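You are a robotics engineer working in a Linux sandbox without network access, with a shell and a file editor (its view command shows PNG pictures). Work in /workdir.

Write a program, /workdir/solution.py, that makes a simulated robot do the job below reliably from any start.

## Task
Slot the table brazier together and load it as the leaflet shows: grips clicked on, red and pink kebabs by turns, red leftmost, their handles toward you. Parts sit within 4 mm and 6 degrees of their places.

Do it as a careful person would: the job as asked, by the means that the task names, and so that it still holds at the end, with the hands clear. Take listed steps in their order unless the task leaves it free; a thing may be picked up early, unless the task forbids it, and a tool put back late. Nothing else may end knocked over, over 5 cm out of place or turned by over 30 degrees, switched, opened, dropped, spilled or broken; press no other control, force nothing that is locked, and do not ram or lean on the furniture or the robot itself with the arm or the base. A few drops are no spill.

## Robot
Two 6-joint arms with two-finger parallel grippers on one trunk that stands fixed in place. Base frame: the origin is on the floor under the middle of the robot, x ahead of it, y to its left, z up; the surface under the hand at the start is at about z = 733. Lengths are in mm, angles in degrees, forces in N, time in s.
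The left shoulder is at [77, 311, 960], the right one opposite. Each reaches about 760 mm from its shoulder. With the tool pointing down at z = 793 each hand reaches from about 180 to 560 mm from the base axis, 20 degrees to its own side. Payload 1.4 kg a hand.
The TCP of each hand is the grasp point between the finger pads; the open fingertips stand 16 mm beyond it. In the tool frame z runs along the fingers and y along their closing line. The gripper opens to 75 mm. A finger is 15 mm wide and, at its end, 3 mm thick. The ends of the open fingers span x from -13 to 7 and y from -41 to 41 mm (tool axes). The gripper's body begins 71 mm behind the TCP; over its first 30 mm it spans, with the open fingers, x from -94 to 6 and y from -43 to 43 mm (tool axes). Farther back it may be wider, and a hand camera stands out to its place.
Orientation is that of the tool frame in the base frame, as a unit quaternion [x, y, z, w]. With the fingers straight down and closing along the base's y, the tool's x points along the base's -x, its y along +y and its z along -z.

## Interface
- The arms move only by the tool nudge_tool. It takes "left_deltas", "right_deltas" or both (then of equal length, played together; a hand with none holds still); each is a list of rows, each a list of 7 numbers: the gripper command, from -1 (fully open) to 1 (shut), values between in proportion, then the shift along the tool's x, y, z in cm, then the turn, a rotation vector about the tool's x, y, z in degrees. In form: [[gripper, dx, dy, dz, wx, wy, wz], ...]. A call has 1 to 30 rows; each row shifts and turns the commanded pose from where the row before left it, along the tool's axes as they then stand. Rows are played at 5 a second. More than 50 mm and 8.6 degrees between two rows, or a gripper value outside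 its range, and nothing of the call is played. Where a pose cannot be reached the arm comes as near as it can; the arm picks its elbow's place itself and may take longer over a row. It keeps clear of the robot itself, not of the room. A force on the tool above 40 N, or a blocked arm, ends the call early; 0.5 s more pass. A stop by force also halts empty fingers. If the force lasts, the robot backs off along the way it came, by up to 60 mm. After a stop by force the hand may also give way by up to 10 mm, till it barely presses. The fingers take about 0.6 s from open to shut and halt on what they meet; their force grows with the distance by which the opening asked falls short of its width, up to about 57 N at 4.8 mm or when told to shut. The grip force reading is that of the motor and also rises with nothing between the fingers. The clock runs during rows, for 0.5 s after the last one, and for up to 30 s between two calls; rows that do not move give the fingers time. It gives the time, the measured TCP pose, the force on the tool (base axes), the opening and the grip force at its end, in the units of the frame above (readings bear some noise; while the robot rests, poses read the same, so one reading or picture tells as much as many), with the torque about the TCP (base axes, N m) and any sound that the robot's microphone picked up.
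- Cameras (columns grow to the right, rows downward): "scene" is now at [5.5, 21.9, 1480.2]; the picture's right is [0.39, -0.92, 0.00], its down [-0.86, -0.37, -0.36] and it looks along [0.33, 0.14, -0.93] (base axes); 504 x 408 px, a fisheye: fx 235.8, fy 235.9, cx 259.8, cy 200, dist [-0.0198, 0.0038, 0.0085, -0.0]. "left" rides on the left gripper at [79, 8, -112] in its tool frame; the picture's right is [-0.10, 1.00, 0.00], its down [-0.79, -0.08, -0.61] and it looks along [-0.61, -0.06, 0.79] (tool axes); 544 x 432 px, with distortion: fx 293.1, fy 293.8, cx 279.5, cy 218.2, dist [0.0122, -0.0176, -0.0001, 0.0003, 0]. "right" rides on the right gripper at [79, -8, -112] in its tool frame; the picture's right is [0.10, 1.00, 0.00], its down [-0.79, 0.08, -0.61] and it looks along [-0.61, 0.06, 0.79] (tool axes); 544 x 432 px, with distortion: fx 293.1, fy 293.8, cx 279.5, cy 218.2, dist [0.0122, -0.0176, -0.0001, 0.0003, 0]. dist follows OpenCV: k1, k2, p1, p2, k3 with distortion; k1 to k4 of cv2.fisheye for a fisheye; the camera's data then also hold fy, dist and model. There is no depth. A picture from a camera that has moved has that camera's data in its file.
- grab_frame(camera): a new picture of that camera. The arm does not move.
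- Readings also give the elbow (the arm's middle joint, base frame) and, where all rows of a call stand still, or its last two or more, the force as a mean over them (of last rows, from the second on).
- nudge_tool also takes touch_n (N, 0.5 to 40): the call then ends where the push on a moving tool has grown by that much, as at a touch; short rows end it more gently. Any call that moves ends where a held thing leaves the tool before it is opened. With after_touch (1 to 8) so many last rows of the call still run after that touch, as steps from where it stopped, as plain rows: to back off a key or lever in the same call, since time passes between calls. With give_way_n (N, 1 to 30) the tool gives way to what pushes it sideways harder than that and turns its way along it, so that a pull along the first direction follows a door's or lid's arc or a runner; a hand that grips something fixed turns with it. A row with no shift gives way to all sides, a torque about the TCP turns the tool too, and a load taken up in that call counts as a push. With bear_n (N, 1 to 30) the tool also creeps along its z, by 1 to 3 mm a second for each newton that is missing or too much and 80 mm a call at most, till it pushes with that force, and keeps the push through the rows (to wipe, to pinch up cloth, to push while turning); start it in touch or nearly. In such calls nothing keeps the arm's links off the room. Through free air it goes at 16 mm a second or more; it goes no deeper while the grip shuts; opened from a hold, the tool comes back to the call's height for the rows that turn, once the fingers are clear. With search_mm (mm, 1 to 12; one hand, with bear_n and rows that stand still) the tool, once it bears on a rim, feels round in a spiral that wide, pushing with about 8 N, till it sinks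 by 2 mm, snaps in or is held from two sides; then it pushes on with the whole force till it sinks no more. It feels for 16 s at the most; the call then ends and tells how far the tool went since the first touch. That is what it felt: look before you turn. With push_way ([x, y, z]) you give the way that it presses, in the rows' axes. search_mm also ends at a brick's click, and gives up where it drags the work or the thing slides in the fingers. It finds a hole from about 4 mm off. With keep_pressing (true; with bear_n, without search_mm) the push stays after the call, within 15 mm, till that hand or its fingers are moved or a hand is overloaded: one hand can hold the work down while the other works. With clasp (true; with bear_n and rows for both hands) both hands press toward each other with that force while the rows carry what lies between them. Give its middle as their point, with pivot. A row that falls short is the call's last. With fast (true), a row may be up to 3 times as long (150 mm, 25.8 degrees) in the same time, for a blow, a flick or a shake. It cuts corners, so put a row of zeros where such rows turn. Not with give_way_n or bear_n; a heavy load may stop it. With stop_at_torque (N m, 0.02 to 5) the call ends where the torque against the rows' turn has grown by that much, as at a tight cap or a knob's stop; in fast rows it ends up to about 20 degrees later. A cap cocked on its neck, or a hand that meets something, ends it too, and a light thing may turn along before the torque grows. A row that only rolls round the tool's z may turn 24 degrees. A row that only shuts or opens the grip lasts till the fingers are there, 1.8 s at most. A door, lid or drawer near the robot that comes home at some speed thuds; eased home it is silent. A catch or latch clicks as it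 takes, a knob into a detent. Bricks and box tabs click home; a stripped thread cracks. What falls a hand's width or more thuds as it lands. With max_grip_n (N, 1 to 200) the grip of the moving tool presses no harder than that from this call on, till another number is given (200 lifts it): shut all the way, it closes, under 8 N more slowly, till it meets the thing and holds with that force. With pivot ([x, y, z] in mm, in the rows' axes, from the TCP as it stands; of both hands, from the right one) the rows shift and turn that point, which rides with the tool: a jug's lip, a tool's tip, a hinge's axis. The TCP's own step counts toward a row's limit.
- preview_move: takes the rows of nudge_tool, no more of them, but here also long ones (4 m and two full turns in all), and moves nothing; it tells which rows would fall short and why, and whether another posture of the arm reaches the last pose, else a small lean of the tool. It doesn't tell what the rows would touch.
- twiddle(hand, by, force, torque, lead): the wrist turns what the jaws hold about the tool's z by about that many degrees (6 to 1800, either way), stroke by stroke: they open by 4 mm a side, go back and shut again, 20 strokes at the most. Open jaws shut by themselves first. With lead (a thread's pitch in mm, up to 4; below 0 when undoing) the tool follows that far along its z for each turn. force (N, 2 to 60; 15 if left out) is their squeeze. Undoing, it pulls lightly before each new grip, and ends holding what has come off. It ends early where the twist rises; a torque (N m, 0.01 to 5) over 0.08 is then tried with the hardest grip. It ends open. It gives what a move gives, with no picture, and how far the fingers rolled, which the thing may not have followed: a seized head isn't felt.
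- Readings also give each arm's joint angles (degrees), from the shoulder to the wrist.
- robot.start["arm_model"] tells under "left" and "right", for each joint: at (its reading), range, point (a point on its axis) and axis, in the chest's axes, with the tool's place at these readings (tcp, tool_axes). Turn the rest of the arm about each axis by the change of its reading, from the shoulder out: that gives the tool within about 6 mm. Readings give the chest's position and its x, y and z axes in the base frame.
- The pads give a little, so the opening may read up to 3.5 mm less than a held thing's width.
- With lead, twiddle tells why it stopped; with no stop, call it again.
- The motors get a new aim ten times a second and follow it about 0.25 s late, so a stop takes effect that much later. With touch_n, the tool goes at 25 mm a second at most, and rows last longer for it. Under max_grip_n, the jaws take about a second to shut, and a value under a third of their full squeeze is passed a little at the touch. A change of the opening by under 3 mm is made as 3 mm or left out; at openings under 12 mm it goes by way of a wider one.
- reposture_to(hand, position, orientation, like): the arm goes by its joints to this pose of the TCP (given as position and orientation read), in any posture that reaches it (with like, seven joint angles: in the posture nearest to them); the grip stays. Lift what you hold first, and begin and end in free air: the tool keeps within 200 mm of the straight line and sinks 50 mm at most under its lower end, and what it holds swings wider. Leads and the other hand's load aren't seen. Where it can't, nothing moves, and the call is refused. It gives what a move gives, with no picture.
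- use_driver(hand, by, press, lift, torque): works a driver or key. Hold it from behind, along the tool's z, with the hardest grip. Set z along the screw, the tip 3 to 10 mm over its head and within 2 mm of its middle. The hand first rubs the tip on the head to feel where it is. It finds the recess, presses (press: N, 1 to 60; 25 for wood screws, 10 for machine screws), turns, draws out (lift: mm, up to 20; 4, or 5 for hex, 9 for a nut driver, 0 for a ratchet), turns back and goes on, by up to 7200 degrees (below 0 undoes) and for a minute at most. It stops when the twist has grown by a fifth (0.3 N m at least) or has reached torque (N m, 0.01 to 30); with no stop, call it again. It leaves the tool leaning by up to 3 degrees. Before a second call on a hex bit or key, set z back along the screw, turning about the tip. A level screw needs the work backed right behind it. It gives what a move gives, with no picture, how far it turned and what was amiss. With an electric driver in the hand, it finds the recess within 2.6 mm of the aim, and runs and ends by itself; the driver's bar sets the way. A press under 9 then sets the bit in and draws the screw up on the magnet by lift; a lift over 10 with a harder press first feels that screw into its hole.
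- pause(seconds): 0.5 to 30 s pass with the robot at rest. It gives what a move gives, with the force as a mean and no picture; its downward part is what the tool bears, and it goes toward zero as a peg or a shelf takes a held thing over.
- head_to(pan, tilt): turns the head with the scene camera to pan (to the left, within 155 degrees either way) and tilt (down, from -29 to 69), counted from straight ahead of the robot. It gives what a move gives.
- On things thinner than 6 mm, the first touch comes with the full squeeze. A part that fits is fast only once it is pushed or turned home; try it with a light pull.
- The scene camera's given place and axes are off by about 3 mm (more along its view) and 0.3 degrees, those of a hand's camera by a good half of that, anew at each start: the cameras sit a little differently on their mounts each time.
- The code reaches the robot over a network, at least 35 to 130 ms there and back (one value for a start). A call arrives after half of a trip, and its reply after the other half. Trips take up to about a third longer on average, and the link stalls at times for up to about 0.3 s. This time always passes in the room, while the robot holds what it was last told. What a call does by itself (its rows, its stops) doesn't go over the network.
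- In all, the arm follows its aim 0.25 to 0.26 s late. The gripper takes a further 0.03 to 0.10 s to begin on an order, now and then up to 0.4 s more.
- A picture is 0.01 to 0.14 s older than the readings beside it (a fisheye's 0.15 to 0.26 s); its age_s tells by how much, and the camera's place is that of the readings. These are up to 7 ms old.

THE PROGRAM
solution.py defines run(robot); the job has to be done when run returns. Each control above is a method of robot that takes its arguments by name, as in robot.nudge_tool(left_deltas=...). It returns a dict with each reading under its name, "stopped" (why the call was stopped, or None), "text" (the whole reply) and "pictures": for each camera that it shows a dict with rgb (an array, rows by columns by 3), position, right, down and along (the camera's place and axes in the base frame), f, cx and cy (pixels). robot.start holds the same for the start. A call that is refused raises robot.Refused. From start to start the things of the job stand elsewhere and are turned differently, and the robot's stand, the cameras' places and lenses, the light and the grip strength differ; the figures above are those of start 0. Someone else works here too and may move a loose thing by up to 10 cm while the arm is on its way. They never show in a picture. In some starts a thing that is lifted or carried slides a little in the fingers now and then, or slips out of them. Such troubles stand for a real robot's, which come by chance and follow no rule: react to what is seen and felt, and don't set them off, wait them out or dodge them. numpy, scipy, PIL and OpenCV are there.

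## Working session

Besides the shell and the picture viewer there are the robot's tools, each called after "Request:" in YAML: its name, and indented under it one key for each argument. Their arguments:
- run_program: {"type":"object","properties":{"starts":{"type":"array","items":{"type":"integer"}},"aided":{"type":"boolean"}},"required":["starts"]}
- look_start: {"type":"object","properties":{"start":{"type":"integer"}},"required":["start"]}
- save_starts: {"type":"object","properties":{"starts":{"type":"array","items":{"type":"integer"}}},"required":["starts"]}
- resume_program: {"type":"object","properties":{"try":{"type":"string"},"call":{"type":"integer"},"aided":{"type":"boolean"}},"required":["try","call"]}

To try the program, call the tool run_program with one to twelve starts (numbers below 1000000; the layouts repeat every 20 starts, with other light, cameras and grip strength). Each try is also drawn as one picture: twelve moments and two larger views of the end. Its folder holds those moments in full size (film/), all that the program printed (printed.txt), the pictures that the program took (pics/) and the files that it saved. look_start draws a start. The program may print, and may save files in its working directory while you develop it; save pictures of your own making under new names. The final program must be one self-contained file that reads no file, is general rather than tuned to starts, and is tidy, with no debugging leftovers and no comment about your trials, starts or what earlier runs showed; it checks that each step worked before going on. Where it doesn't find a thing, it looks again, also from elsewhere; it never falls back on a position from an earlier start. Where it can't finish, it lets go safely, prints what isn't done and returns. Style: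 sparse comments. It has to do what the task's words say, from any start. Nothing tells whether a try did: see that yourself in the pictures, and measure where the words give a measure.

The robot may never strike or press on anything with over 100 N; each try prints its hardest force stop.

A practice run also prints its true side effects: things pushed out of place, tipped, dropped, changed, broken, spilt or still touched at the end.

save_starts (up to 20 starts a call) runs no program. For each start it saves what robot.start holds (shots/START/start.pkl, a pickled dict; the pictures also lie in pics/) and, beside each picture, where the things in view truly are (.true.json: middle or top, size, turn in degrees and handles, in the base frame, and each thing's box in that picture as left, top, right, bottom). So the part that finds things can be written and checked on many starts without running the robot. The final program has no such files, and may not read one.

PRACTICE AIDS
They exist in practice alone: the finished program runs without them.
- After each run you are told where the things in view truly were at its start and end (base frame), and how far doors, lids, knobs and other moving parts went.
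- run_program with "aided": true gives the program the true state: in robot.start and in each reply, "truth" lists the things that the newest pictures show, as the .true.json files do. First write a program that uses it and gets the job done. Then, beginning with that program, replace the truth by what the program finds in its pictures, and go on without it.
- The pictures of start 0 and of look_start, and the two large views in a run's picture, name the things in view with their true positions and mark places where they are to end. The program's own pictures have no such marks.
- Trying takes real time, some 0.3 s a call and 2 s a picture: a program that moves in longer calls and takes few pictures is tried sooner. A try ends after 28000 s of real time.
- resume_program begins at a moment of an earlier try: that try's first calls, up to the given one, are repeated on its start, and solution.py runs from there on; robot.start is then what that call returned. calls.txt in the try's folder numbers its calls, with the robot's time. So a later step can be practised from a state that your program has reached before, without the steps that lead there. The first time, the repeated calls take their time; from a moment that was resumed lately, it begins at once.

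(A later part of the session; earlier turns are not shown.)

```bash
cd /workdir; cat src/j_job.py
```

```text
from i_handling import *  # DEV


# ---------------------------------------------------------------- job

def stage(kind, spots, rise, entry, play, dip=0, hops=((0, 0),), halt=0, steps=(-3,), safe=4.5, turns=(0, 180),
          snap=False, on=None, rails=0):
    """One picture of the leaflet. The spots are in the frame of the base, whose x points to the robot's left.
    A part comes in from `rise` above its spot, meets its guides at `entry` and is within them `dip` lower; if it
    catches, it is tried a little aside, by each of the `hops`. It is aimed anew at the height `halt`, with the
    fingertips no lower than `rails` over the table, and goes on down by the heights in `steps`. It may be let go
    below `safe`, from where its weight takes it home, and is left with `play`."""
    return SimpleNamespace(**locals())


def notches(xs):
    return [shift(x, 0, FLOOR + SIDE_RISE + NOTCH + 1) @ turn("z", -90) for x in xs]


AROUND = ((0, 0), (0, 1.5), (0, -1.5), (2, 0), (-2, 0))
ACROSS = [(0, y) for y in (0, 0.7, -0.7, 1.4, -1.4, 0, 2.1, -2.1)]
STAGES = [
    stage("end_plate", [shift(x, 0, FLOOR) @ turn("z", 90) for x in (END_X, -END_X)], 55, 20,
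          (0.6, 0.5, 0.6, 1, 0.2, 0.3), 10, AROUND, safe=9),
    stage("side_plate", [shift(0, y, FLOOR + SIDE_RISE) for y in (SIDE_Y, -SIDE_Y)], 88, 65,
          (0.7, 0.7, 0.6, 1, 0.2, 0.3), 10, AROUND, 42, (24, 10, -3), 18),
    stage("grate", [shift(0, 0, FLOOR + LEDGE)], 100, 70, (9, 9, 0.6, 0.2, 0.2, 9), 10, halt=7),
    stage("briquette", [shift(x, 0, FLOOR + LEDGE + 18.8) for x in (68, -68)], 90, 12, (9, 9, 0.7, 2, 0.5, 9),
          halt=2, steps=(), safe=14, rails=FLOOR + LEDGE + 15),
    stage("grip", [shift(x, 0, FLOOR + TAB_TOP - 16) @ turn("z", 90) for x in (END_X, -END_X)], 50, 16,
          (1, 0.5, 1, 1, 1, 1), 5, ACROSS, safe=9.5, snap=True, on="end_plate"),
    stage("red_kebab", notches(NOTCHES[::-2]), 45, 8, (9, 1, 0.7, 3, 0.5, 0.7), steps=(-1.5,), turns=(0,)),
    stage("pink_kebab", notches(NOTCHES[-2::-2]), 45, 8, (9, 1, 0.7, 3, 0.5, 0.7), steps=(-1.5,), turns=(0,))]
# A skewer that is on edge is let go at a slant, from where it tips flat.
SLANTS = [shift(0, 1.6 * side, 5) @ turn("x", 21 * side) for side in (1, -1)]
PARTS = [stage.kind for stage in STAGES]
PASSING, GIVE_UP = 6.0, 7
SMALL = ("briquette", "grip")
MOVABLE = SMALL + ("grate",)
TROUBLES = (Setback, ArithmeticError, LookupError, ValueError)


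def by_air(kind, g):
    """Whether a thing held in this grasp goes straight to the other hand, rather than by way of the table."""
    return "plate" in kind or g.style == "ends"


def reach_cost(belief, bases):
    """How awkward the hardest seats are for each pose of the base, by grasps in which their parts can come."""
    bases, total = bases @ turn("z", 180 * (heading(bases) < 0)), 0
    for stage, spot in ((STAGES[1], 1), (STAGES[2], 0), (STAGES[5], 0), (STAGES[6], 0)):
        choices, names, best = grasps(stage.kind), belief.named(stage.kind), 8
        plain = choices.cost == 0
        for hand, angle in itertools.product(HANDS, stage.turns):
            usable = np.full(plain.sum(), stage.kind == "side_plate" or not names)
            for name in names:
                picks = grasps_at(hand, stage.kind, belief.pose(name))[plain]
                usable |= np.isfinite(rate(belief, hand, name, belief.pose(name), picks, 0, 4, 3.5))
            tools = (bases @ stage.spots[spot] @ turn("z", angle))[:, None] @ choices.pose[plain][usable]
            costs = awkwardness(belief, hand, tools, shift(z=stage.rise) @ tools, 4) + (hand == "right") * (spot == 1)
            best = np.minimum(best, costs.min(1, initial=8))
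        total = total + best ** 3
    return np.cbrt(total)


def floor_room(belief, names, poses, points):
    """For each pose, the least distance of its points from the footprints of the named things."""
    free = np.uint8(relief(belief, names) == 0)
    signed = cv2.distanceTransform(free, cv2.DIST_L2, 5) - cv2.distanceTransform(1 - free, cv2.DIST_L2, 5)
    return 2 * in_parts(lambda part: sample(signed, cells(carry(part, points))).min(1), poses)


def rim_room(belief, names, bases):
    """Room between the named things and the rim of the base, for each of its poses."""
    ring = np.array(rounded(150, 102.5, 10))
    rim = np.vstack([np.linspace(a, b, int(norm(a - b) / 14) + 1, False) for a, b in zip(ring, np.roll(ring, 1, 0))])
    return floor_room(belief, names, bases, np.c_[rim, np.zeros(len(rim))])


def plan_slide(belief, leeway):
    """Poses that slide the base past its neighbours till it lies across, with all its seats in reach.
    Parts that are easily moved may be in the way, at a price."""
    start, loose = belief.pose("base"), belief.named(*MOVABLE)
    askew = abs(wrap(heading(start) - 90, 180))
    if askew < 15.5 and reach_cost(belief, start[None])[0] < 2.8 + leeway:
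        return []
    axes = span(120, 8), span(128, 8), span(110 if askew > 40 else 20 + 5 * round(askew / 5), 5)
    dx, dy, angle = grid(*axes)
    poses = shift(dx, dy) @ start @ turn("z", angle)
    room = rim_room(belief, set(belief.things) - {"base", *loose}, poses)
    crowding = np.minimum(np.exp((14 - room) / 5), 1e4)
    spacing = np.array([rim_room(belief, [name], poses) for name in loose]).reshape(-1, len(poses))
    large = np.array([name == "grate" for name in loose])
    hindrance = crowding + (5 + 5 * large) @ ramp(spacing, 18, 8)
    index = np.arange(len(poses)).reshape([len(axis) for axis in axes])
    edges = []
    for step in list(itertools.product((-1, 0, 1), repeat=3))[14:]:
        a, b = (index[tuple(slice(max(s * k, 0), n + min(s * k, 0)) for k, n in zip(step, index.shape))].ravel()
                for s in (1, -1))
        edges.append((norm(np.array(step) * (8, 8, 12)) * (1 + (hindrance[a] + hindrance[b]) / 4), a, b))
    weight, a, b = np.concatenate(edges, 1)
    graph = coo_matrix((weight, (a.astype(int), b.astype(int))), (len(poses),) * 2)
    cost, before = dijkstra(graph, False, len(poses) // 2, return_predecessors=True)
    askew = np.abs(wrap(heading(poses) - 90, 180))
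    hemmed = (120 + 200 * large) @ ramp(spacing + 12 * large[:, None], 32, 20)
    cost += np.where(askew < 14, 60 * crowding + hemmed + 2 * askew, np.inf)
    cost += 5 * np.maximum(np.abs(poses[:, 0, 3] - 485) - 20, 0)
    goals = np.r_[np.argsort(cost)[:400], np.argsort(cost + 1e4 * (poses[:, 0, 3] > 495))[:400]]
    route = [goals[np.argmin(cost[goals] + 20 * np.maximum(reach_cost(belief, poses[goals]), 2) ** 3)]]
    while before[route[-1]] >= 0:
        route.append(before[route[-1]])
    note("slide", poses[route[0]][:2, 3], heading(poses[route[0]]), room[route[::-1]].round(), reach_cost(belief, poses[route[:1]]))  # DEV
    return list(poses[route[-2::-1]])


def blockers(belief, route):
    """The parts that the base would brush on its route, or hem in at the end."""
    rooms = {name: rim_room(belief, [name], np.array(route)) for name in belief.named(*MOVABLE) * bool(route)}
    return [name for name, room in rooms.items() if room.min() < 8 or room[-1] < 20 * (name != "grate")]


class Job(Handler):
    """Works through the leaflet."""

    def __init__(self, robot):
        super().__init__(robot)
        self.setbacks, self.slides, self.route, self.relayed = 0, 0, [], []

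    def slide_base(self, route):
        """Pinches the rim of the base and slides it along the first part of the route."""
        B, choices, route = self.belief, grasps("base"), route[:9]
        costs = np.array([[rate(B, hand, "base", T, choices) for T in [B.pose("base")] + route]
                          for hand in HANDS]).max(1) + choices.cost
        move = to_vector(inv(B.pose("base")) @ route[-1])
        push = unit(np.r_[move[:2], 130 * move[5] * DEG])
        costs += np.abs(130 * push[2] - choices.pose[:, 0, 3] * push[1] + choices.pose[:, 1, 3] * push[0]) / 50
        if not np.isfinite(costs.min()):
            if len(route) == 1:
                raise Setback("no hold on the base")
            return self.slide_base(route[:len(route) // 2])
        k, best = np.unravel_index(costs.argmin(), costs.shape)
        hand, g = HANDS[k], choices[best]
        self.seize(hand, "base", g)
        local = inv(B.pose("base")) @ B.pose(hand)
        try:
            for T in route:
                if self.glide(hand, T @ local, 45):
                    raise Setback("the base is stuck")
            self.settle(hand, T @ local, 1.5, 5)
            note("slid", to_vector(inv(T) @ B.pose("base")), self.trim[hand])  # DEV
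        finally:
            self.let_go(hand, "base")
            T = B.pose("base")
            B.put("base", "base", shift(*T[:2, 3], TABLE) @ turn("z", heading(T)), [5, 5, 0.4, 0.1, 0.1, 2.5])
        self.glide(hand, shift(z=60) @ B.pose(hand))
        self.confirm("base", hand, "scene")

    def places(self, stage):
        """The ways in which a part may sit in the first free spot of a stage."""
        facing = turn("z", 0 if heading(self.belief.pose("base")) > 0 else 180)
        taken = {place.spot: name for name, place in self.placed.items()}
        slants = SLANTS if stage.kind in map(KINDS.get, self.belief.on_edge - set(self.placed)) else [np.eye(4)]
        for k, spot in enumerate(stage.spots):
            if (stage.kind, k) not in taken:
                on = taken.get((stage.on, k), "base")
                pose = (facing if on == "base" else inv(self.placed[on].pose) @ facing) @ spot
                return [SimpleNamespace(stage=stage, on=on, pose=pose @ turn("z", angle), spot=(stage.kind, k),
                                        slant=slant) for angle in stage.turns for slant in slants]
        return []

    def strays(self):
        """The parts that lie loose on or in the brazier."""
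        B = self.belief
        loose = [name for name in B.named(*PARTS) if name not in self.placed and B.things[name].parent not in HANDS]
        points = {name: carry(B.relative(name, "base")[0], B.shape(name).skin) for name in loose}
        return [name for name in loose if (np.abs(points[name][:, :2]) < (140, 92)).all(1).any()]

    def is_free(self, place):
        path = shift(z=np.arange(0, place.stage.rise, 5)) @ self.belief.pose(place.on) @ place.pose
        return distance_to(self.belief, self.strays(), carry(path, SHAPES[place.stage.kind].skin), 5).min() > 4

    def seat_costs(self, hand, name, places, choices, **limits):
        B, costs = self.belief, np.full((len(places), len(choices)), np.inf)
        usable = np.isin(choices.style, ("flat", "edge"))
        held = choices[usable]
        held.pose = held.held
        for row, place in zip(costs, places * int(usable.any())):
            T = shift(z=9 * bool(place.stage.rails)) @ B.pose(place.on) @ place.pose @ place.slant
            row[usable] = rate(B, hand, name, T, held, place.stage.rise, **limits)
            if len(place.stage.hops) > 1:
                # Pushed by a hand that leans much, a part locks in its guides.
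                row[usable] += (tilt(T @ held.pose) / 39) ** 10
        return costs

    def onward_costs(self, name, places):
        """For each hand and grasp: the cost of seating the thing, and of doing so or else passing it on."""
        choices, onward = grasps(KINDS[name]), {}
        direct = {hand: self.seat_costs(hand, name, places, choices).min(0) for hand in HANDS}
        for hand in HANDS:
            theirs, costs = direct[OTHER[hand]], direct[hand].copy()
            theirs = np.where(theirs <= np.sort(theirs)[5], theirs, np.inf)
            for k in np.flatnonzero((choices.style == "flat") & (costs > 2 * PASSING)):
                g = choices[k]
                taken = taking_costs(hand, g, inv(g.held), choices, theirs) if by_air(KINDS[name], g) else theirs
                costs[k] = min(costs[k], 2 * PASSING + min(taken.min(), theirs.min() + 15))
            onward[hand] = costs + choices.cost
        return direct, onward

    def pick_costs(self, hand, name, T):
        """The grasps on a thing at T, and their costs. After setbacks, tighter ones count and chance has a say."""
        choices = grasps_at(hand, self.belief.things[name].kind, T)
        gaps = [gap(pose, choices.pose) for side, thing, pose in self.missed if (side, thing) == (hand, name)]
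        misses = sum((far < 10) & (angle < 12) for far, angle in gaps)
        chance = self.rng.uniform(0, 0.7 * self.setbacks, len(choices)) + 3 * misses ** 2
        chance[straddles(self.belief, self.belief.named("tray", "base"), T @ choices.pose, choices.opening)] = np.inf
        margin = max(2.5 - 0.7 * self.setbacks, 0.3)
        return choices, rate(self.belief, hand, name, T, choices, 0, margin, 2 * margin - 3) + choices.cost + chance

    def choose(self, names, places):
        """The hand, thing and grasp that begin the easiest way to one of the places."""
        B, options, kind = self.belief, [], places[0].stage.kind
        direct, onward = self.onward_costs(names[0], places)
        for name, hand in itertools.product(names, HANDS):
            choices, first = self.pick_costs(hand, name, B.pose(name))
            first += burden(B, name, names)
            options += [(cost + seat, True, hand, name, g) for cost, seat, g in zip(first, direct[hand], choices)]
            options += [(cost + PASSING * (1 if by_air(kind, g) else 4), not by_air(kind, g), hand, name, g)
                        for cost, g in zip(first, choices)]
        best, choice = np.inf, None
        for cost, final, hand, name, g in sorted(options, key=lambda option: option[0]):
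            if not final and cost + onward[OTHER[hand]].min() < best:
                cost += taking_costs(hand, g, inv(g.held), grasps(kind), onward[OTHER[hand]]).min()
            elif not final:
                continue
            if cost < best:
                best, choice = cost, (hand, name, g)
        if choice is None:
            raise Setback(f"no way to take a {kind} to its place")
        note("choose", choice[:2], choice[2].style, to_vector(choice[2].pose), round(best, 1))  # DEV
        return choice

    def actual_grasp(self, hand, name):
        grasp = np.array([self.grasp[hand]], GRASP).view(np.recarray)
        grasp.held[0] = inv(self.belief.relative(name, hand)[0])
        return grasp

    def free_spots(self, hand, name, worth=lambda poses: 0):
        """Poses on free parts of the table in which the hand can leave the thing, the best first."""
        B, shape, g = self.belief, self.belief.shape(name), self.actual_grasp(hand, name)[0]
        rest = np.eye(4) if g.style == "flat" else self.origin[name]
        rest = shift(*-carry(rest, [shape.middle])[0]) @ rest
        low, high = B.fence + (230, -250)
        x, y, angle = self.rng.uniform((B.front, low, 0), (560, high, 360), (20000, 3)).T
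        poses = grounded(shape, shift(x, y) @ turn("z", angle) @ rest)
        skin = shape.skin[::len(shape.skin) // 60 + 1]
        room = floor_room(B, set(B.things) - {name}, poses, skin)
        poses, room = poses[room > 12], room[room > 12]
        points = carry(poses, skin)
        free = ((points[..., :2] > (B.front + 12, low)) & (points[..., 1:2] < high)).all((1, 2))
        for T in self.route:
            swept = inside(SHAPES["base"], carry(inv(T), points[free] * (1, 1, 0) + (TABLE + 6) * UP)).min(1)
            free[free] = swept > (28 if KINDS[name] in SMALL else 14)
        poses, room = poses[free], room[free]
        costs = awkwardness(B, hand, poses @ g.held, shift(z=60) @ poses @ g.held)
        costs += (KINDS[name] in SMALL) * np.maximum(32 - room, 0) / 5
        poses, costs = poses[np.isfinite(costs)][:1200], costs[np.isfinite(costs)][:1200]
        if not len(poses):
            return []
        costs += worth(poses) + np.abs(poses[:, 1, 3]) / 150 + self.rng.uniform(0, 1, len(costs))
        roomy = (T for T in poses[np.argsort(costs)[:250]]
                 if clearance(B, hand, T @ g.held, g.opening, (name, OTHER[hand]), {}, sink=20) > 9)
        return list(itertools.islice(roomy, 30))

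    def relay(self, hand, name, places):
        """Sets the thing down where either hand can take it anew and reach its place."""
        B, shape = self.belief, self.belief.shape(name)
        direct, onward = self.onward_costs(name, places)
        for h, (k, g) in itertools.product(HANDS, enumerate(grasps(KINDS[name]))):
            if by_air(KINDS[name], g):
                direct[h][k] = PASSING + taking_costs(h, g, inv(g.held), grasps(KINDS[name]), onward[OTHER[h]]).min()
            direct[h][k] = min(direct[h][k], 40)

        def worth(poses):
            rests, best = np.array([settled(shape, T) for T in poses]), 99
            for h in HANDS:
                choices = grasps_at(h, KINDS[name], rests[0])
                usable = np.isfinite(choices.cost)
                tools = rests[:, None] @ choices.pose[usable]
                costs = awkwardness(B, h, tools, shift(z=50) @ tools) + (choices.cost + direct[h])[usable]
                best = np.minimum(best, costs.min(1))
            return best

        spots = self.free_spots(hand, name, worth)
        costs = [min((self.pick_costs(h, name, settled(shape, T))[1] + direct[h]).min() for h in HANDS) for T in spots]
        if not np.isfinite(costs).any():
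            raise Setback(f"no spot to leave {name} for another grasp")
        note("relay", to_vector(spots[np.argmin(costs)]), np.round(costs[:8], 1), min(costs))  # DEV
        self.lower(hand, name, spots[np.argmin(costs + np.arange(len(costs)) / 20)])

    def carry_on(self, hand, name, due):
        """Seats the held thing or, if this grasp can't or its place is not ready for it, passes it on."""
        kind = KINDS[name]
        places = self.places(next(stage for stage in STAGES if stage.kind == kind))
        costs = self.seat_costs(hand, name, places, self.actual_grasp(hand, name), least=0, tightest=-3)[:, 0]
        note("put", name, hand, places[0].spot, costs.round(1))  # DEV
        ready = kind == due.kind and self.is_free(places[0])
        if ready and costs.min() > 1.5 * PASSING and by_air(kind, self.grasp[hand]):
            meeting = self.meeting(hand, name, grasps(kind), self.onward_costs(name, places)[1][OTHER[hand]])
            if meeting:
                return self.hand_over(hand, name, *meeting)
            self.setbacks += 1
        if ready and np.isfinite(costs.min()):
            return self.put(hand, name, places[costs.argmin()])
        self.relayed.append(name)
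        self.setbacks += self.relayed.count(name) > 3
        if "plate" in kind:
            return self.lower(hand, name, self.origin[name])
        return self.relay(hand, name, places)

    def clear_away(self, name):
        """Picks up a thing that is in the way."""
        if KINDS[name] == "grip" and name not in self.inspected:
            self.inspect(name)
        T = self.belief.pose(name)
        options = [(cost, hand, g) for hand in HANDS for g, cost in zip(*self.pick_costs(hand, name, T))]
        cost, hand, g = min(options, key=lambda option: option[0])
        if not np.isfinite(cost):
            raise Setback(f"no way to move {name} aside")
        self.pick(hand, name, g)

    def at_hand(self, kind):
        """The parts of a kind that are still to be placed and whose poses are known well."""
        return [name for name in self.belief.named(kind) if name not in self.placed
                and (kind != "end_plate" or name in self.inspected)]

    def fetch(self, places):
        """Picks up a part for the places; what lies loose in the brazier comes first."""
        kind = places[0].stage.kind
        for name in self.strays():
            if KINDS[name] != kind:
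                return self.clear_away(name)
        if not self.at_hand(kind):
            for name in set(self.belief.named(kind)) - set(self.placed):
                self.forget(name)
            self.search(kind)
        if not self.at_hand(kind):
            raise Setback(f"no {kind} found")
        for name in sorted(set(self.at_hand(kind)) - self.inspected) * (kind == "grip"):
            self.inspect(name)
        names = self.at_hand(kind)
        urgent = [name for name in names if name in self.strays() or name in self.belief.on_edge]
        self.pick(*self.choose(urgent or names, places))

    def sits(self, name):
        misfit = self.misfit(name, self.placed[name]) if name in self.belief.things else np.full(6, 99)
        return norm(misfit[:3]) < 3.2 and norm(misfit[3:]) < 5 and name not in self.belief.on_edge

    def reconsider(self, name):
        """Settles by pictures from two sides whether a part is off its place or only seemed to be."""
        B, place, shots = self.belief, self.placed[name], []
        B.loosen(name, [2] * 6, shift(*centre(B, name)))
        for _ in range(2):
            self.glance(carry(B.pose(name), B.shape(name).corners), shots, (230, 330))
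        seated = copy.deepcopy(B)
        seated.on_edge.discard(name)
        seated.put(name, KINDS[name], B.relative(place.on, "base")[0] @ place.pose, [0.6] * 6, "base")
        trials = [(recall(seated, shots, name) + 0.04, seated), (max(recall(B, shots, name), 0.6), B)]
        note("reconsider", name, [round(t[0], 2) for t in trials], self.misfit(name, place))  # DEV
        adopt_best(B, trials)

    def reopen(self):
        """Counts the parts that do not sit in their places as not placed."""
        for name in list(self.placed):
            if name in self.belief.things and not self.sits(name):
                self.reconsider(name)
            if not self.sits(name):
                print(f"{name} does not sit right")
                del self.placed[name]

    def check(self):
        """Looks the finished brazier over from two sides."""
        B, shots = self.belief, []
        for name in self.placed:
            B.loosen(name, [0.7] * 6, shift(*centre(B, name)))
        points = carry(B.pose("base"), np.c_[rounded(140, 120, 40), [100] * 16])
        for _ in range(2):
            if self.glance(points, shots, (300, 400)):
                for name in B.named("grip", "red_kebab", "pink_kebab"):
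                    found = track(B, self.view, name, self.slack(name))
                    note("check", name, round(found.seen), round(found.quality, 2), self.misfit(name, self.placed[name]))  # DEV
                    if found.seen > 15 and found.quality < 0.4:
                        raise Lost(name)
        self.reopen()

    def step(self):
        """Makes the next move. Returns whether the job is done."""
        B = self.belief
        if "base" not in B.things or not self.calibrated:
            self.search(*COUNTS)
            return False
        self.reopen()
        holding = [(hand, name) for hand in HANDS for name in B.held(hand)]
        if not holding:
            self.route = [] if self.placed else plan_slide(B, 1.0 * self.slides)
        due = next(filter(self.places, STAGES), None)
        if holding:
            self.carry_on(*holding[0], due)
        elif blockers(B, self.route):
            self.clear_away(blockers(B, self.route)[0])
        elif self.route:
            self.slides += 1
            self.slide_base(self.route)
        elif due:
            self.fetch(self.places(due))
        else:
            self.check()
            return not any(map(self.places, STAGES))
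        return False

    def back_off(self):
        """Ends all pressing and lifts low hands clear."""
        B = self.belief
        for hand in HANDS:
            self.trim[hand] = np.zeros(6)
            if B.pressing[hand]:
                self.bear(hand, 0.0)
            if not B.held(hand) and not self.asked[hand]:
                self.jaws(hand, B.opening[hand] + 16)
            if B.pose(hand)[2, 3] < TALLEST or clearance(B, hand, B.pose(hand), ignore=[OTHER[hand]]) < 10:
                rising = shift(z=[50, 35, 20, 0]) @ B.pose(hand)
                self.glide(hand, rising[np.argmax(B.solve(hand, rising)[1] > 0)], 50)

    def recover(self, setback):
        """Looks at everything anew, and more closely at a thing that fell or was lost from sight."""
        B, name, shots = self.belief, getattr(setback, "name", None), []
        self.back_off()
        dropped = sorted(set(self.fallen) - set(self.placed))
        self.search()
        for other in dropped:
            self.find_fallen(other)
        if name not in B.things:
            return
        if KINDS[name] == "grip":
            self.inspected.discard(name)
        parent = B.things[name].parent
        if parent in HANDS:
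            return self.find_in_hand(parent, name)
        for _ in range(2):
            if self.glance(carry(B.pose(name), B.shape(name).corners), shots, (250, 350)):
                found = track(B, self.view, name, ([10, 10, 6, 6, 6, 8], shift(*centre(B, name))))
                if shows(found) and found.quality > 0.65:
                    return
        if name != "base":
            self.give_up_on(name)
            self.find_fallen(name)
        elif not self.placed:
            self.forget(name)

    def set_down(self, hand, name):
        """Leaves the held thing on a free spot, or else on whatever lies right below it."""
        B, spots = self.belief, self.free_spots(hand, name)[:3]
        spots.insert(0 if "plate" in name else 3, self.origin[name])
        for T in spots:
            with contextlib.suppress(*TROUBLES):
                if B.held(hand):
                    self.lower(hand, name, T)
        if B.held(hand):
            drops = shift(z=-np.arange(0, 400, 2.0))
            points = carry(drops @ B.pose(name), B.shape(name).skin)
            room = np.minimum(distance_to(B, set(B.things) - {name}, points, 5), points[..., 2] - TABLE).min(1)
            self.glide(hand, drops[np.argmax(room < 1)] @ B.pose(hand), 40, contact=True)
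            self.let_go(hand, name)
            self.glide(hand, shift(z=60) @ B.pose(hand))

    def retire(self):
        """Sets down whatever is still held and takes the hands away."""
        for hand in HANDS:
            with contextlib.suppress(*TROUBLES):
                self.back_off()
            for name in self.belief.held(hand):
                with contextlib.suppress(*TROUBLES):
                    self.set_down(hand, name)
            with contextlib.suppress(*TROUBLES):
                self.park(hand)

    def work(self):
        setback, furthest, moves = None, 0, 0
        while self.setbacks <= GIVE_UP and moves < 45:
            try:
                if setback:
                    self.recover(setback)
                setback = None
                if self.step():
                    break
            except TROUBLES as trouble:
                note(__import__("traceback").format_exc())  # DEV
                print(f"setback: {trouble}")
                setback, self.setbacks = trouble, self.setbacks + 1
            moves += 1
            if len(self.placed) > furthest:
                furthest, self.setbacks, moves = len(self.placed), 0, 0
        self.retire()
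        left = [name for name, kind in KINDS.items() if kind in PARTS and name not in self.placed]
        print("not done: " + ", ".join(left) if left else "the brazier is assembled and loaded")


def run(robot):
    Job(robot).work()
```

View /workdir/runs/067_start312/film.png

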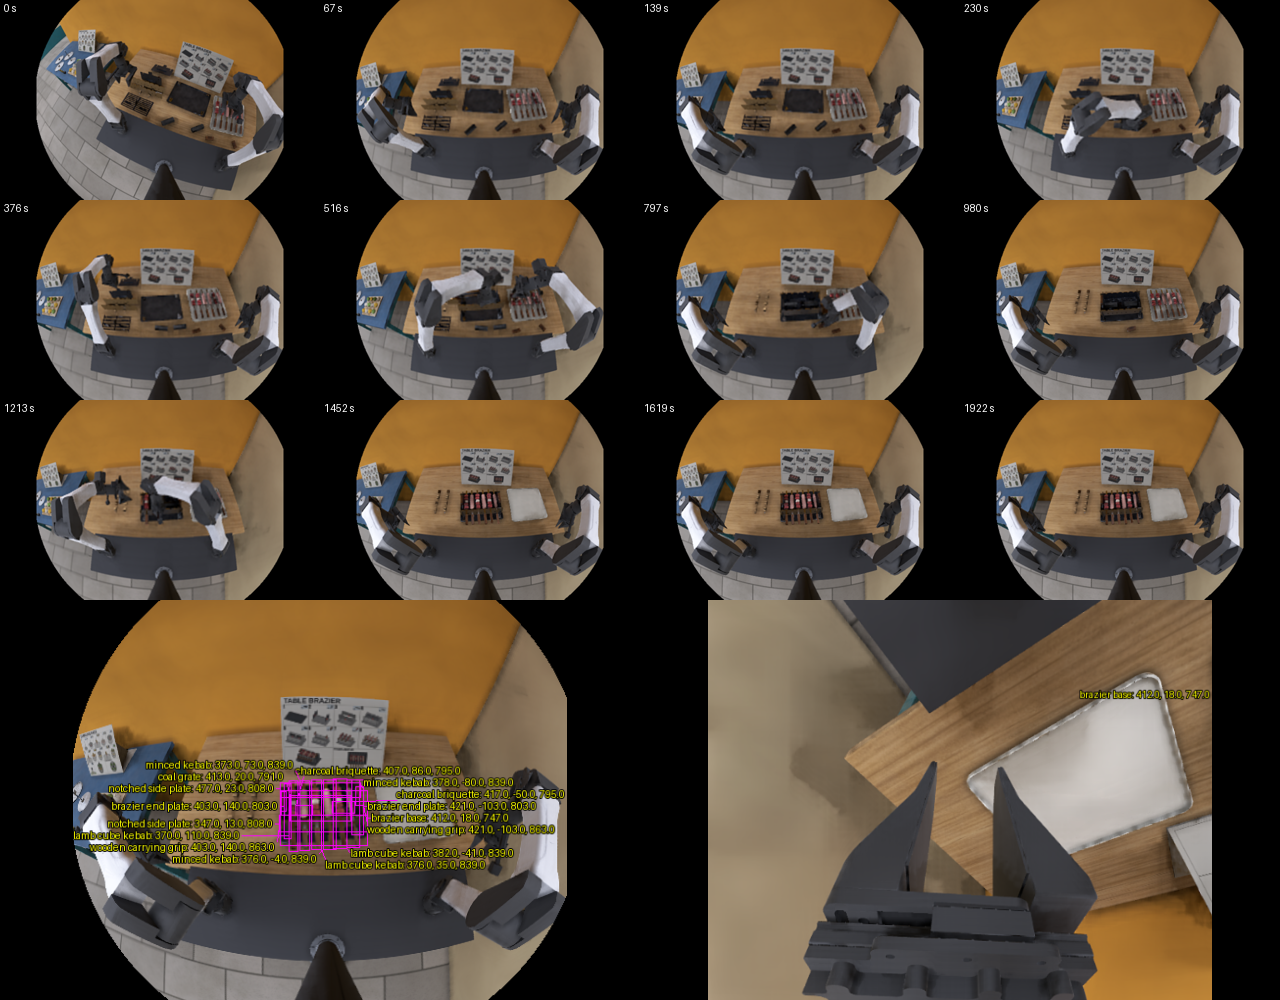

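```bash
cd /workdir; cat src/i_handling.py
```

```text
from h_grasps import *  # DEV


# ---------------------------------------------------------------- handling

def shows(found):
    return found.ok and found.seen > 5


class Handler(Finder):
    """Picks things up, passes them from hand to hand and puts them down."""

    def __init__(self, robot):
        super().__init__(robot)
        self.grasp, self.placed, self.missed = {}, {}, []

    def slack(self, name):
        hand = self.belief.things[name].parent
        if hand not in HANDS:
            return super().slack(name)
        rock = 0.3 if self.grasp[hand].style == "flat" and "plate" in name else 1.5
        return [4, 0.5, 4, rock, 8, rock], self.belief.pose(hand)

    def play(self, hand, commands, **options):
        """Also notices when a part has slipped out of the fingers."""
        B, stopped = self.belief, super().play(hand, commands, **options)
        if stopped and B.held(hand):
            self.take(self.robot.pause(seconds=1.5))
        for holder, name in [(holder, name) for holder in HANDS for name in B.held(holder) if name != "base"]:
            if B.opening[holder] < max(1, self.grasp[holder].width - 8):
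                self.give_up_on(name)
                self.relax(holder)
                raise Setback(f"{name} has slipped out of the fingers")
        return stopped

    def confirm(self, name, *cameras):
        """Makes sure by the first camera that shows it well that the thing is where it is believed to be."""
        if not any(shows(self.observe(camera, [name])[name]) for camera in cameras):
            raise Lost(name)

    def find_in_hand(self, hand, name):
        """Finds a held thing that may have slid or swung round between the fingers."""
        B, trials = self.belief, []
        shots = [SimpleNamespace(view=self.picture(hand), joints=B.joints)]
        for angle in range(-75, 76, 15):
            trial = copy.deepcopy(B)
            trial.things[name].local = turn("y", angle) @ B.things[name].local
            trial.loosen(name, [8, 1, 8, 3, 12, 3], B.pose(hand))
            trials.append((max(recall(trial, shots, name), 0.5) - abs(angle) / 700, trial))
        adopt_best(B, trials)
        self.confirm(name, "scene", hand)

    def close_on(self, hand, name, g):
        B = self.belief
        width = self.jaws(hand, 0, g.force)
        note("closed", width, to_vector(B.relative(name, hand, g.pose)[0]))  # DEV
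        if not max(g.width - 6, 1) < width < g.width + (13 if g.style == "skew" else 4):
            self.jaws(hand, g.opening, g.force)
            return False
        B.attach(name, hand)
        self.grasp[hand] = g
        if g.style == "skew":
            B.put(name, KINDS[name], inv(g.held), [0.01] * 6, hand)
            B.loosen(name, [3, 0.5, 2.5, 3, 4, 1], B.pose(hand))
        else:
            B.things[name].local = B.things[name].local @ g.pose @ inv(g.held)
            B.loosen(name, [0.7, 4, 0.7, 4, 1, 4], B.pose(hand))
            B.constrain(name, hand, np.eye(4), [99, 0.3, 99, 3 if g.style == "edge" else 0.4, 99, 0.6], g.held)
        return True

    def let_go(self, hand, name, parent=None, resting=True):
        self.belief.attach(name, parent)
        if resting:
            self.relax(hand)
        self.jaws(hand, self.grasp[hand].opening, self.grasp[hand].force)
        self.trim[hand] = np.zeros(6)

    def seize(self, hand, name, g):
        """Looks at the thing from above, goes down and shuts the fingers on it."""
        B = self.belief

        def over(height, depth=-g.run):
            return shift(z=height) @ B.pose(name) @ g.pose @ shift(z=depth)

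        high = max(headroom(B, name, B.pose(name), over(0)), 20)
        self.missed.append((hand, name, g.pose))
        self.park(OTHER[hand])
        self.jaws(hand, g.opening)
        for _ in range(3):
            self.go(hand, over(high))
            self.confirm(name, hand)
            if gap(B.pose(hand), over(high))[0] < 8:
                break
        self.settle(hand, over(high), 2)
        self.glide(hand, over(0), 70)
        if gap(B.pose(hand), over(0))[0] < 7:
            self.settle(hand, over(0), 1.5)
            self.glide(hand, over(0, g.push), 40, contact=True)
        note("at grasp", self.lag(hand))  # DEV
        if gap(B.pose(hand), over(0, 0))[0] > 6 + g.push or not self.close_on(hand, name, g):
            self.glide(hand, over(max((B.pose(hand) - over(0))[2, 3], 0)))
            self.glide(hand, over(high))
            raise Setback(f"missed {name}")
        self.missed.pop()

    def pick(self, hand, name, g):
        B = self.belief
        self.seize(hand, name, g)
        T, self.origin[name] = B.pose(hand), B.pose(name)
        self.fallen.pop(name, None)
        if self.glide(hand, shift(z=max(headroom(B, name, B.pose(name), T), g.lift)) @ T, 50):
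            raise Setback(f"{name} did not come along")
        self.confirm(name, hand, "scene")
        if KINDS[name] in ON_EDGE:
            settle_blade(B, [SimpleNamespace(view=self.view, joints=B.joints)], name, 0.1)
        note("in hand", B.opening[hand], to_vector(B.relative(name, hand, g.held)[0]), B.on_edge or "")  # DEV

    def meeting(self, giver, name, choices, costs):
        """A pose in the air at which the other hand can take the thing, and its grasp there; or None."""
        B, taker = self.belief, OTHER[giver]
        local = B.relative(name, giver)[0]
        costs = taking_costs(giver, self.grasp[giver], local, choices, costs)
        usable = [k for k in np.argsort(costs)[:24] if np.isfinite(costs[k])]
        joints = self.rng.uniform((-70, 0, 0, -20, -70, -110), (10, 0, 0, 100, 70, 110), (1500, 6))
        tools = forward(giver, joints * (SIDE[giver], 1, 1, 1, 1, 1))
        tools[:, :3, 3] = self.rng.uniform((320, -90, 920), (470, 130, 1030), (len(tools), 3))
        spare = B.solve(giver, tools @ shift(z=-40))[1]
        spare = np.minimum(spare, B.solve(giver, tools)[1])
        tools, spare = tools[spare > 8], spare[spare > 8]
        taking = tools[:, None] @ local @ choices.pose[usable]
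        theirs = np.minimum(B.solve(taker, taking)[1], B.solve(taker, taking @ shift(z=-55))[1])
        spare = np.minimum(spare[:, None], theirs)
        cost = np.where(spare > 8, 40 / spare, np.inf) + costs[usable]
        cost += 1.5 * (tools[:, None, 2, 2] + taking[..., 2, 2])
        before = dict(B.joints)
        try:
            for i, k in zip(*np.unravel_index(np.argsort(cost, None)[:80], cost.shape)):
                g = choices[usable[k]]
                B.joints[giver] = B.solve(giver, tools[i])[0]
                both = np.array([taking[i, k], taking[i, k] @ shift(z=-55)])
                if (np.isfinite(cost[i, k]) and clearance(B, giver, tools[i], ignore=[taker]) > 25
                        and clearance(B, taker, both, g.opening, [name, giver]).min() > 25
                        and clearance(B, taker, both, g.opening, [name]).min() > 6):
                    return tools[i], g
        finally:
            B.joints.update(before)
        return None

    def hand_over(self, giver, name, T, g):
        B, taker = self.belief, OTHER[giver]

        def before(distance):
            return B.pose(name) @ g.pose @ shift(z=-distance)

        self.park(taker)
        self.go(giver, T)
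        self.confirm(name, giver, "scene")
        self.jaws(taker, g.opening)
        self.go(taker, before(55))
        self.confirm(name, taker, giver)
        self.glide(taker, before(42), 60, within=2)
        self.observe(taker, [name])
        self.settle(taker, before(42), 2)
        self.glide(taker, before(0), 50, contact=True)
        note("taking", self.lag(taker))  # DEV
        if not self.close_on(taker, name, g):
            self.glide(taker, B.pose(taker) @ shift(z=-55))
            raise Setback(f"missed {name}")
        self.follow(taker, [B.joints[taker]], contact=True)
        self.relax(giver)
        self.jaws(giver, self.grasp[giver].opening)
        self.glide(giver, B.pose(giver) @ shift(z=-40))
        self.park(giver)
        self.confirm(name, taker, "scene")

    def press(self, hand):
        """Pushes straight down, harder and harder, till a snap has been heard."""
        for force in (6, 12, 18, 24, 29, 33):
            if "snap" in self.heard or self.bear(hand, force):
                break
        if self.belief.pressing[hand]:
            self.bear(hand, 0.0)
        return "snap" in self.heard

    def bear(self, hand, force):
        self.belief.pressing[hand] = force
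        note("press", force, to_vector(self.belief.pose(hand)), self.lag(hand), self.reply[hand + "_wrist_force"])  # DEV
        return self.follow(hand, [self.aim[hand]], contact=True)

    def lower(self, hand, name, T):
        """Sets the held thing down at T, outside the brazier."""
        B = self.belief

        def over(height):
            return shift(z=height) @ T @ inv(B.relative(name, hand)[0])

        self.park(OTHER[hand])
        self.go(hand, over(50))
        self.observe(hand, [name])
        self.glide(hand, over(10), 60, within=2)
        self.glide(hand, over(-1), 40, contact=True)
        if (B.pose(name) - T)[2, 3] > 4:
            raise Setback(f"{name} does not reach the table")
        self.let_go(hand, name)
        enter(B, name, B.things[name].kind, settled(B.shape(name), T), 3)
        self.glide(hand, shift(z=60) @ B.pose(hand))
        self.confirm(name, hand, "scene")

    def misfit(self, name, place):
        return to_vector(inv(place.pose) @ self.belief.relative(name, place.on)[0])

    def compare(self, name, other, cameras):
        """Measures where the held thing is against another, in pictures from several sides."""
        views, fits = [], []
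        for camera in cameras:
            fits.append(self.observe(camera, [name, other])[name])
            for view in views * fits[-1].moved:
                fit(self.belief, view, [name])
                self.explain(view)
            views.append(self.view)
        if not any(map(shows, fits)):
            raise Lost(name)

    def put(self, hand, name, place):
        """Lowers the held thing into its place and lets go."""
        B, helper, stage = self.belief, OTHER[hand], place.stage
        focus = [name, place.on]

        def over(height, aside=(0, 0)):
            seat = B.pose(place.on) @ place.pose @ shift(*aside) @ place.slant
            return shift(z=height) @ seat @ inv(B.relative(name, hand)[0])

        def dips(aside):
            self.glide(hand, over(stage.entry + 4, aside), 40, within=0.6)
            self.glide(hand, over(stage.entry - stage.dip, aside), 25, contact=True)
            note("dip", aside, self.misfit(name, place), self.lag(hand))  # DEV
            return self.misfit(name, place)[2] < stage.entry - 0.6 * stage.dip

        self.park(helper)
        self.go(hand, over(stage.rise))
        if place.on != "base":
            B.loosen(place.on, [0.2, 0.2, 0.2, 0.7, 0.1, 0.1])
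        support = self.observe(hand, focus)[place.on]
        if support.seen > 8 and not support.ok:
            self.confirm("base", "scene")
        self.settle(hand, over(stage.rise), 3)
        B.loosen(name, [1, 0.2, 1, 0.2, 1, 0.2], B.pose(hand))
        mouth = carry(B.pose(place.on) @ place.pose, [(0, 0, stage.entry)])
        H = B.relative(name, place.on)[1]
        posted = any(self.aim_camera(helper, mouth, focus, H, (190, far), margin)
                     for far, margin in ((320, 45), (380, 45), (380, 34)))
        cameras, trim = [hand, helper if posted else "scene"], self.trim[hand]
        for _ in range(3):
            self.trim[hand] = trim
            self.glide(hand, over(stage.entry + 8), 60, within=2)
            note("blind", self.misfit(name, place))  # DEV
            self.compare(name, place.on, cameras)
            note("mouth", self.misfit(name, place), B.spread(name, place.on))  # DEV
            self.heard = ""
            if not stage.dip:
                self.settle(hand, over(stage.entry + 8))
            elif not any(map(dips, stage.hops)):
                continue
            if place.on != "base":
                # The support rocks in its sockets; the part takes it along to where it stands upright.
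                B.put(place.on, KINDS[place.on], self.placed[place.on].pose, [0.5] * 6, "base")
            halt = max(stage.halt, stage.rails - lowest(hand, over(0)[None], np.array([40.0]))[0])
            if stage.halt:
                self.glide(hand, over(halt), 40)
                self.observe(hand, [name])
                note("halt", halt, self.misfit(name, place))  # DEV
                self.settle(hand, over(halt), 0.8)
                note("halt", self.misfit(name, place))  # DEV
            for height in stage.steps:
                self.glide(hand, over(height), 40, contact=True)
                if self.misfit(name, place)[2] > height + 7:
                    break
            short = self.misfit(name, place)[2] - place.slant[2, 3]
            note("down", self.misfit(name, place), self.lag(hand))  # DEV
            if "snap" in self.heard or short < stage.safe and (not stage.snap or self.press(hand)):
                break
        else:
            self.glide(hand, over(stage.rise))
            raise Setback(f"{name} does not go in")
        self.let_go(hand, name, "base", bool(stage.steps))
        self.placed[name] = place
        B.things[name].local = B.things[name].local @ inv(place.slant)
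        sinking = [1, 1, 2 + max(short, 0), 2, 2, 1]
        B.loosen(name, sinking)
        B.constrain(name, place.on, place.pose, stage.play)
        rise = max(headroom(B, name, B.pose(name), B.pose(hand)) + 10, stage.rise / 2)
        aside = 1.3 * (B.pose(name) @ place.slant)[:2, 2] * rise
        self.glide(hand, shift(*aside, rise) @ B.pose(hand), 70)
        found = self.observe(cameras[-1], [name])[name]
        if found.seen > 25 and not found.ok:
            B.loosen(name, sinking)
            raise Lost(name)
        if not shows(found):
            self.confirm(name, hand, "scene")
        note("placed", self.misfit(name, place))  # DEV
```

```bash
cd /workdir; cat src/h_grasps.py; grep -n "kebab" src/b_shapes.py src/d_vision.py src/g_looking.py src/c_belief.py src/f_motion.py
```

```text
from g_looking import *  # DEV


# ---------------------------------------------------------------- grasps

X_AXIS, Y_AXIS = np.eye(3)[:2]
GRASP = np.dtype([("pose", float, (4, 4)), ("held", float, (4, 4)), ("style", "U5")] + [
    (field, float) for field in ("cost", "give", "run", "push", "lift", "width", "opening", "force")])
TIP_GAP = 1.5


def span(limit, step):
    return np.arange(-limit, limit + 1, step)


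def grasp(pose, held, style, cost, width, opening, give=0.0, run=12.0, push=0.0, lift=40.0, force=200):
    """The tool comes along its z for `run`, to `pose` on the thing and `push` beyond; once lifted, it is at `held`."""
    return tuple(map(locals().get, GRASP.names))


def pinches(points, closing, leans, bite, width, opening, cost=0.0, style="flat", at=np.eye(4), **more):
    """Tool poses on a thing. The fingertips reach `bite` past a point, or up to `give` less where the table is in
    the way, and lean from the thing's upright about the closing line."""
    rows = []
    for (k, point), y, lean in itertools.product(enumerate(points), (closing, -closing), leans):
        T = at @ frame(np.cross(UP, y), y, -UP, point) @ turn("y", lean) @ shift(z=bite - 16)
        rows.append(grasp(T, T, style, cost + 0.5 * (k > 0), width, opening, **more))
    return rows


def ledge_pinches():
    """Pinches on the ledge of a fallen end plate. Taken askew, the plate turns square to the pads as it lifts."""
    rows = []
    for face, sign, skew, lean in itertools.product((1, -1), (1, -1), span(35, 5), span(45, 15)):
        y, z = sign * UP, -face * Y_AXIS
        square = frame(np.cross(y, z), y, z, (0, face * 9.5, LEDGE - 2))
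        T = square @ turn("x", skew) @ turn("y", lean)
        width = 4 * np.cos(skew * DEG) + 12.5 * abs(np.sin(skew * DEG))
        opening = 2 * round(max(width + 9, 19) / 2)
        tips = np.array(list(itertools.product((-5.5, 6.5), (-opening / 2 - 3, opening / 2 + 3), (16,))))
        depth = ((face * carry(T, tips)[:, 1]).min() - 2) / -(face * T[1, 2])
        push = (opening - width) / 2 * abs(np.tan(skew * DEG)) + 2
        held = square @ turn("y", lean) @ shift(z=-10 - abs(skew) / 10)
        cost = 2 + (skew / 18) ** 2 + (lean / 40) ** 2
        rows.append(grasp(T @ shift(z=depth), held, "skew", cost, 4, opening, push=push, lift=75))
    return rows


def rims(*places):
    return [shift(x, 0, z) @ turn("y", angle) for x, z, angle in places]


FEET = rims((0, 0, 180), (60, 0, 180), (-60, 0, 180))
END_RIMS = rims((90, 15, 90), (-90, 15, -90), (0, TAB_TOP, 0), (46, 95, 0), (-46, 95, 0), (79, 95, 0), (-79, 95, 0))
TEETH = rims(*[(x, 75, 0) for x in span(76, 38)])


def rim_pinches(places):
    """Pinches on the raised rims of a fallen plate, askew like those on a ledge."""
    rows = []
    for rim, skew in itertools.product(places, (22, 29, 36, 43, -22, -29, -36, -43)):
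        for square, *_ in pinches([(0, 0, 0)], Y_AXIS, span(40, 20), 14, 3, 20, at=rim):
            T = square @ shift(z=9) @ turn("x", skew) @ shift(z=-9)
            cost = 2.5 + (skew / 20) ** 2 + (skew / 40) ** 20 + abs(rim[0, 3]) / 60
            rows.append(grasp(T, square, "skew", cost, 3, 20, run=28, lift=110))
    return rows


FOOT_PINCHES = [row for rim in FEET for row in pinches([(0, 0, 0)], Y_AXIS, span(40, 20), 24, 3, 24, 1, at=rim)]
GRASPS = dict(
    base=pinches([(x, y, 14) for x in (0, 60, -60) for y in (101, -101)], Y_AXIS, span(20, 10), 3, 3, 22)
    + pinches([(x, 0, 14) for x in (148.5, -148.5)], X_AXIS, span(20, 10), 3, 3, 22),
    end_plate=pinches([(0, 0, 96), (35, 0, 80), (-35, 0, 80)], Y_AXIS, span(50, 10), 8, 3, 24)
    + pinches([(0, 0, 110)], X_AXIS, span(40, 10), 8, 30, 46, 1.5, "edge")
    + FOOT_PINCHES + ledge_pinches() + rim_pinches(FEET + END_RIMS),
    side_plate=pinches([(0, 0, 55), (38, 0, 55), (-38, 0, 55)], Y_AXIS, span(54, 9), 10, 3, 22)
    + FOOT_PINCHES + rim_pinches(FEET + TEETH),
    grate=pinches([(0, 0, 19)], X_AXIS, span(32, 8), 11, 5.5, 28),
    briquette=[row for opening, cost in ((60, 0), (48, 0.8)) for row in pinches(
        [(0, 0, 0), (22, 0, 0), (-22, 0, 0)], Y_AXIS, span(60, 10), 11, 36, opening, cost, "edge", give=7, force=20)]
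    + [row for roll, width in ((0, 36), (30, 31), (-30, 31)) for row in pinches(
        [(x, 0, 0) for x in (0, 15, -15, 30, -30)], Y_AXIS, span(40, 20), 1, width, width + 10, 3, "edge",
        turn("x", roll), force=20)],
    grip=pinches([(0, 0, 16)], Y_AXIS, span(40, 10), 11, 13, 30, give=4)
    + [row for at in turn("x", [90, -90]) for row in
       pinches([(0, 0, 0)], X_AXIS, span(30, 10), 6, 60, 75, 0, "ends", shift(z=10) @ at, give=5)
       + pinches([(0, 0, 0)], Y_AXIS, span(15, 15), 6, 26, 42, 0, "width", shift(z=13) @ at, give=5)]
    + pinches([(0, 0, 0)], X_AXIS, span(40, 10), 8, 60, 75, 2, "ends", shift(z=6) @ turn("x", 180)),
    red_kebab=pinches([(-112, 0, 0), (-125, 0, 0)], Y_AXIS, span(48, 8), 11, 16.5, 32, give=4, force=22)
    + [row for bite, cost in ((9, 4), (1, 5)) for row in pinches(
        [(-20, 0, 0), (-41, 0, 0)], Y_AXIS, span(48, 12), bite, 28, 40, cost, "edge", force=6)],
    # Mince dents under any grip that could hold the skewer level by its handle. It rolls square to the pads.
    pink_kebab=[(turn("x", roll) @ pose, *rest)
                for roll, bite, cost in ((0, 11, 0), (0, 6, 1.2), (10, 6, 2), (-10, 6, 2), (0, 1, 5))
                for pose, *rest in pinches([(-20, 0, 0), (-41, 0, 0)], Y_AXIS, span(48, 8), bite, 23, 32, cost, "edge",
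                                           give=max(bite - 5, 0), force=4)])


@functools.lru_cache
def sound_grasps(kind):
    def sound(g):
        hand, own = hand_shape("left", g.opening), carry(inv(g.pose @ shift(z=g.push)), SHAPES[kind].skin)
        body = inside(hand, own[own[:, 2] < -67]).min(initial=9)
        return body > 1 and inside(SHAPES[kind], carry(g.pose, hand.skin)).min() > 0.2

    choices = np.array(GRASPS[kind], GRASP).view(np.recarray)
    return choices[list(map(sound, choices))]


def grasps(kind):
    """The grasps in which the open hand keeps clear of the thing itself."""
    return sound_grasps(kind).copy()


def lowest(hand, tools, openings):
    """Height over the table of the open hand's lowest corner."""
    out = np.zeros(len(tools))
    for size in set(openings):
        out[openings == size] = carry(tools[openings == size], hand_shape(hand, size).corners)[..., 2].min(-1)
    return out - TABLE


def grasps_at(hand, kind, T):
    """The grasps on a thing at T that its support leaves room for."""
    choices = grasps(kind)
    tools = T @ choices.pose
    height = carry(T, SHAPES[kind].corners)[:, 2].min() - TABLE
    support = height * (height > 2) * (choices.give > 0)
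    back = np.maximum(support + TIP_GAP - lowest(hand, tools, choices.opening), 0) / np.maximum(-tools[:, 2, 2], 1e-3)
    choices.cost[(choices.style == "skew") & (T[2, 2] > 0.9)] = np.inf
    choices.cost += np.where((back <= choices.give) & (tools[:, 2, 2] < -0.3), 0.2 * back, np.inf)
    retreat = shift(z=-np.minimum(back, choices.give))
    choices.pose, choices.held = choices.pose @ retreat, choices.held @ retreat
    return choices


def grounded(shape, T):
    return shift(z=TABLE - carry(T, shape.corners)[..., 2].min(-1)) @ T


def settled(shape, T):
    """The pose that a thing left nearly upright on the table rocks into."""
    return grounded(shape, shift(*T[:3, 3]) @ turn("z", heading(T)) if T[2, 2] > 0.9 else T)


def headroom(belief, name, T, tools):
    """The lift that brings the fingertips clear of the thing's top."""
    return carry(T, belief.shape(name).corners)[:, 2].max() - carry(tools, [(0, 0, 16)])[..., 0, 2] + 15


def tilt(tools):
    return np.arccos(np.clip(-tools[..., 2, 2], -1, 1)) / DEG


def awkwardness(belief, hand, tools, lifted, least=2.5):
    """Cost of working with the tool in these poses; infinite out of reach."""
    spare = np.minimum(belief.solve(hand, tools)[1], belief.solve(hand, lifted)[1])
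    clear = body_room(carry(tools, [(86, 0, -119)]))[..., 0] > 9
    return np.where(clear & (spare > least), (tilt(tools) / 40) ** 2 + 8 / np.maximum(spare, 1), np.inf)


def rate(belief, hand, name, T, choices, rise=0.0, least=2.5, tightest=2.0):
    """Cost of each grasp while the thing is at T; infinite where it cannot be done."""
    tools = T @ choices.pose
    lifted = shift(z=np.maximum(headroom(belief, name, T, tools), np.maximum(choices.lift, rise))) @ tools
    cost = awkwardness(belief, hand, tools @ shift(z=choices.push), lifted @ shift(z=choices.push), least)
    possible = np.isfinite(cost + choices.cost) & (lowest(hand, tools, choices.opening) > 0)
    cost[~possible] = np.inf
    ignore = [name, OTHER[hand]] + ["tray"] * ("kebab" in name)
    for size in set(choices.opening[possible]):
        k = np.flatnonzero((choices.opening == size) & possible)
        poses = np.array([tools[k], lifted[k], tools[k] @ shift(z=-choices.run[k])])
        room = clearance(belief, hand, poses, size, ignore, {}, 12, 12).min(0)
        cost[k] += np.where(room > tightest, 0.2 * (12 - room), np.inf)
    return cost


def straddles(belief, names, tools, openings):
    """Whether a rim of one of the named things would come between the fingertips."""
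    tips = np.column_stack(grid((-5.5, 6.5), np.linspace(-0.55, 0.55, 25), 16))
    tips = np.einsum("nij,npj->npi", tools[:, :3, :3], tips * (1 + np.outer(openings - 1, Y_AXIS))[:, None])
    return distance_to(belief, names, tips + tools[:, None, :3, 3] + 2 * UP, 5).min(1) < 0


def burden(belief, name, others):
    """Cost for other things that lie in the way of lifting this one."""
    lifted = carry(shift(z=np.arange(8, 60, 2.5)) @ belief.pose(name), belief.shape(name).skin)
    return min((distance_to(belief, set(others) - {name}, lifted, 5) < 0).sum() / 4, 20)


def taking_costs(giver, hold, local, choices, costs):
    """Adds to the costs of the other hand's grasps for nearness to a hand that holds the thing at `local`."""
    costs = np.array(costs)
    for size in set(choices.opening[np.isfinite(costs)]):
        k = np.flatnonzero((choices.opening == size) & np.isfinite(costs))
        tools = local @ choices.pose[k] @ shift(z=[[0], [-25], [-50]])
        points = carry(tools, hand_shape(OTHER[giver], size).skin)
        apart = np.min([inside(hand_shape(giver, w), points).min((0, 2)) for w in (hold.width, hold.opening)], 0)
        costs[k] += np.where(apart > 7.5, 30 / np.maximum(apart, 1), np.inf)
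    return costs
src/b_shapes.py:177:def kebab_shape(meat, radius, roll=np.eye(4)):
src/b_shapes.py:219:              briquette=briquette_shape(), grip=grip_shape(), red_kebab=kebab_shape(RED, 14.4),
src/b_shapes.py:220:              pink_kebab=kebab_shape(PINK, 11.9), tray=tray_shape(), rack=rack_shape(), leaflet=leaflet_shape())
src/b_shapes.py:222:ON_EDGE = dict(red_kebab=kebab_shape(RED, 14.4, UPRIGHT), pink_kebab=kebab_shape(PINK, 11.9, UPRIGHT))
src/g_looking.py:7:LANDMARKS = ("base", "grate", "briquette", "end_plate", "side_plate", "grip", "tray", "red_kebab", "pink_kebab")
src/g_looking.py:126:COUNTS = dict(leaflet=1, tray=1, base=1, grate=1, rack=1, side_plate=2, red_kebab=3, pink_kebab=3, briquette=2, grip=2,
src/g_looking.py:161:        for name in B.named("grate", "briquette", "grip", "red_kebab", "pink_kebab", "end_plate"):
src/c_belief.py:12:            briquette=(0.07, (0, 0, 0)), red_kebab=(0.08, (-10, 0, 0)), pink_kebab=(0.08, (-10, 0, 0)))
```

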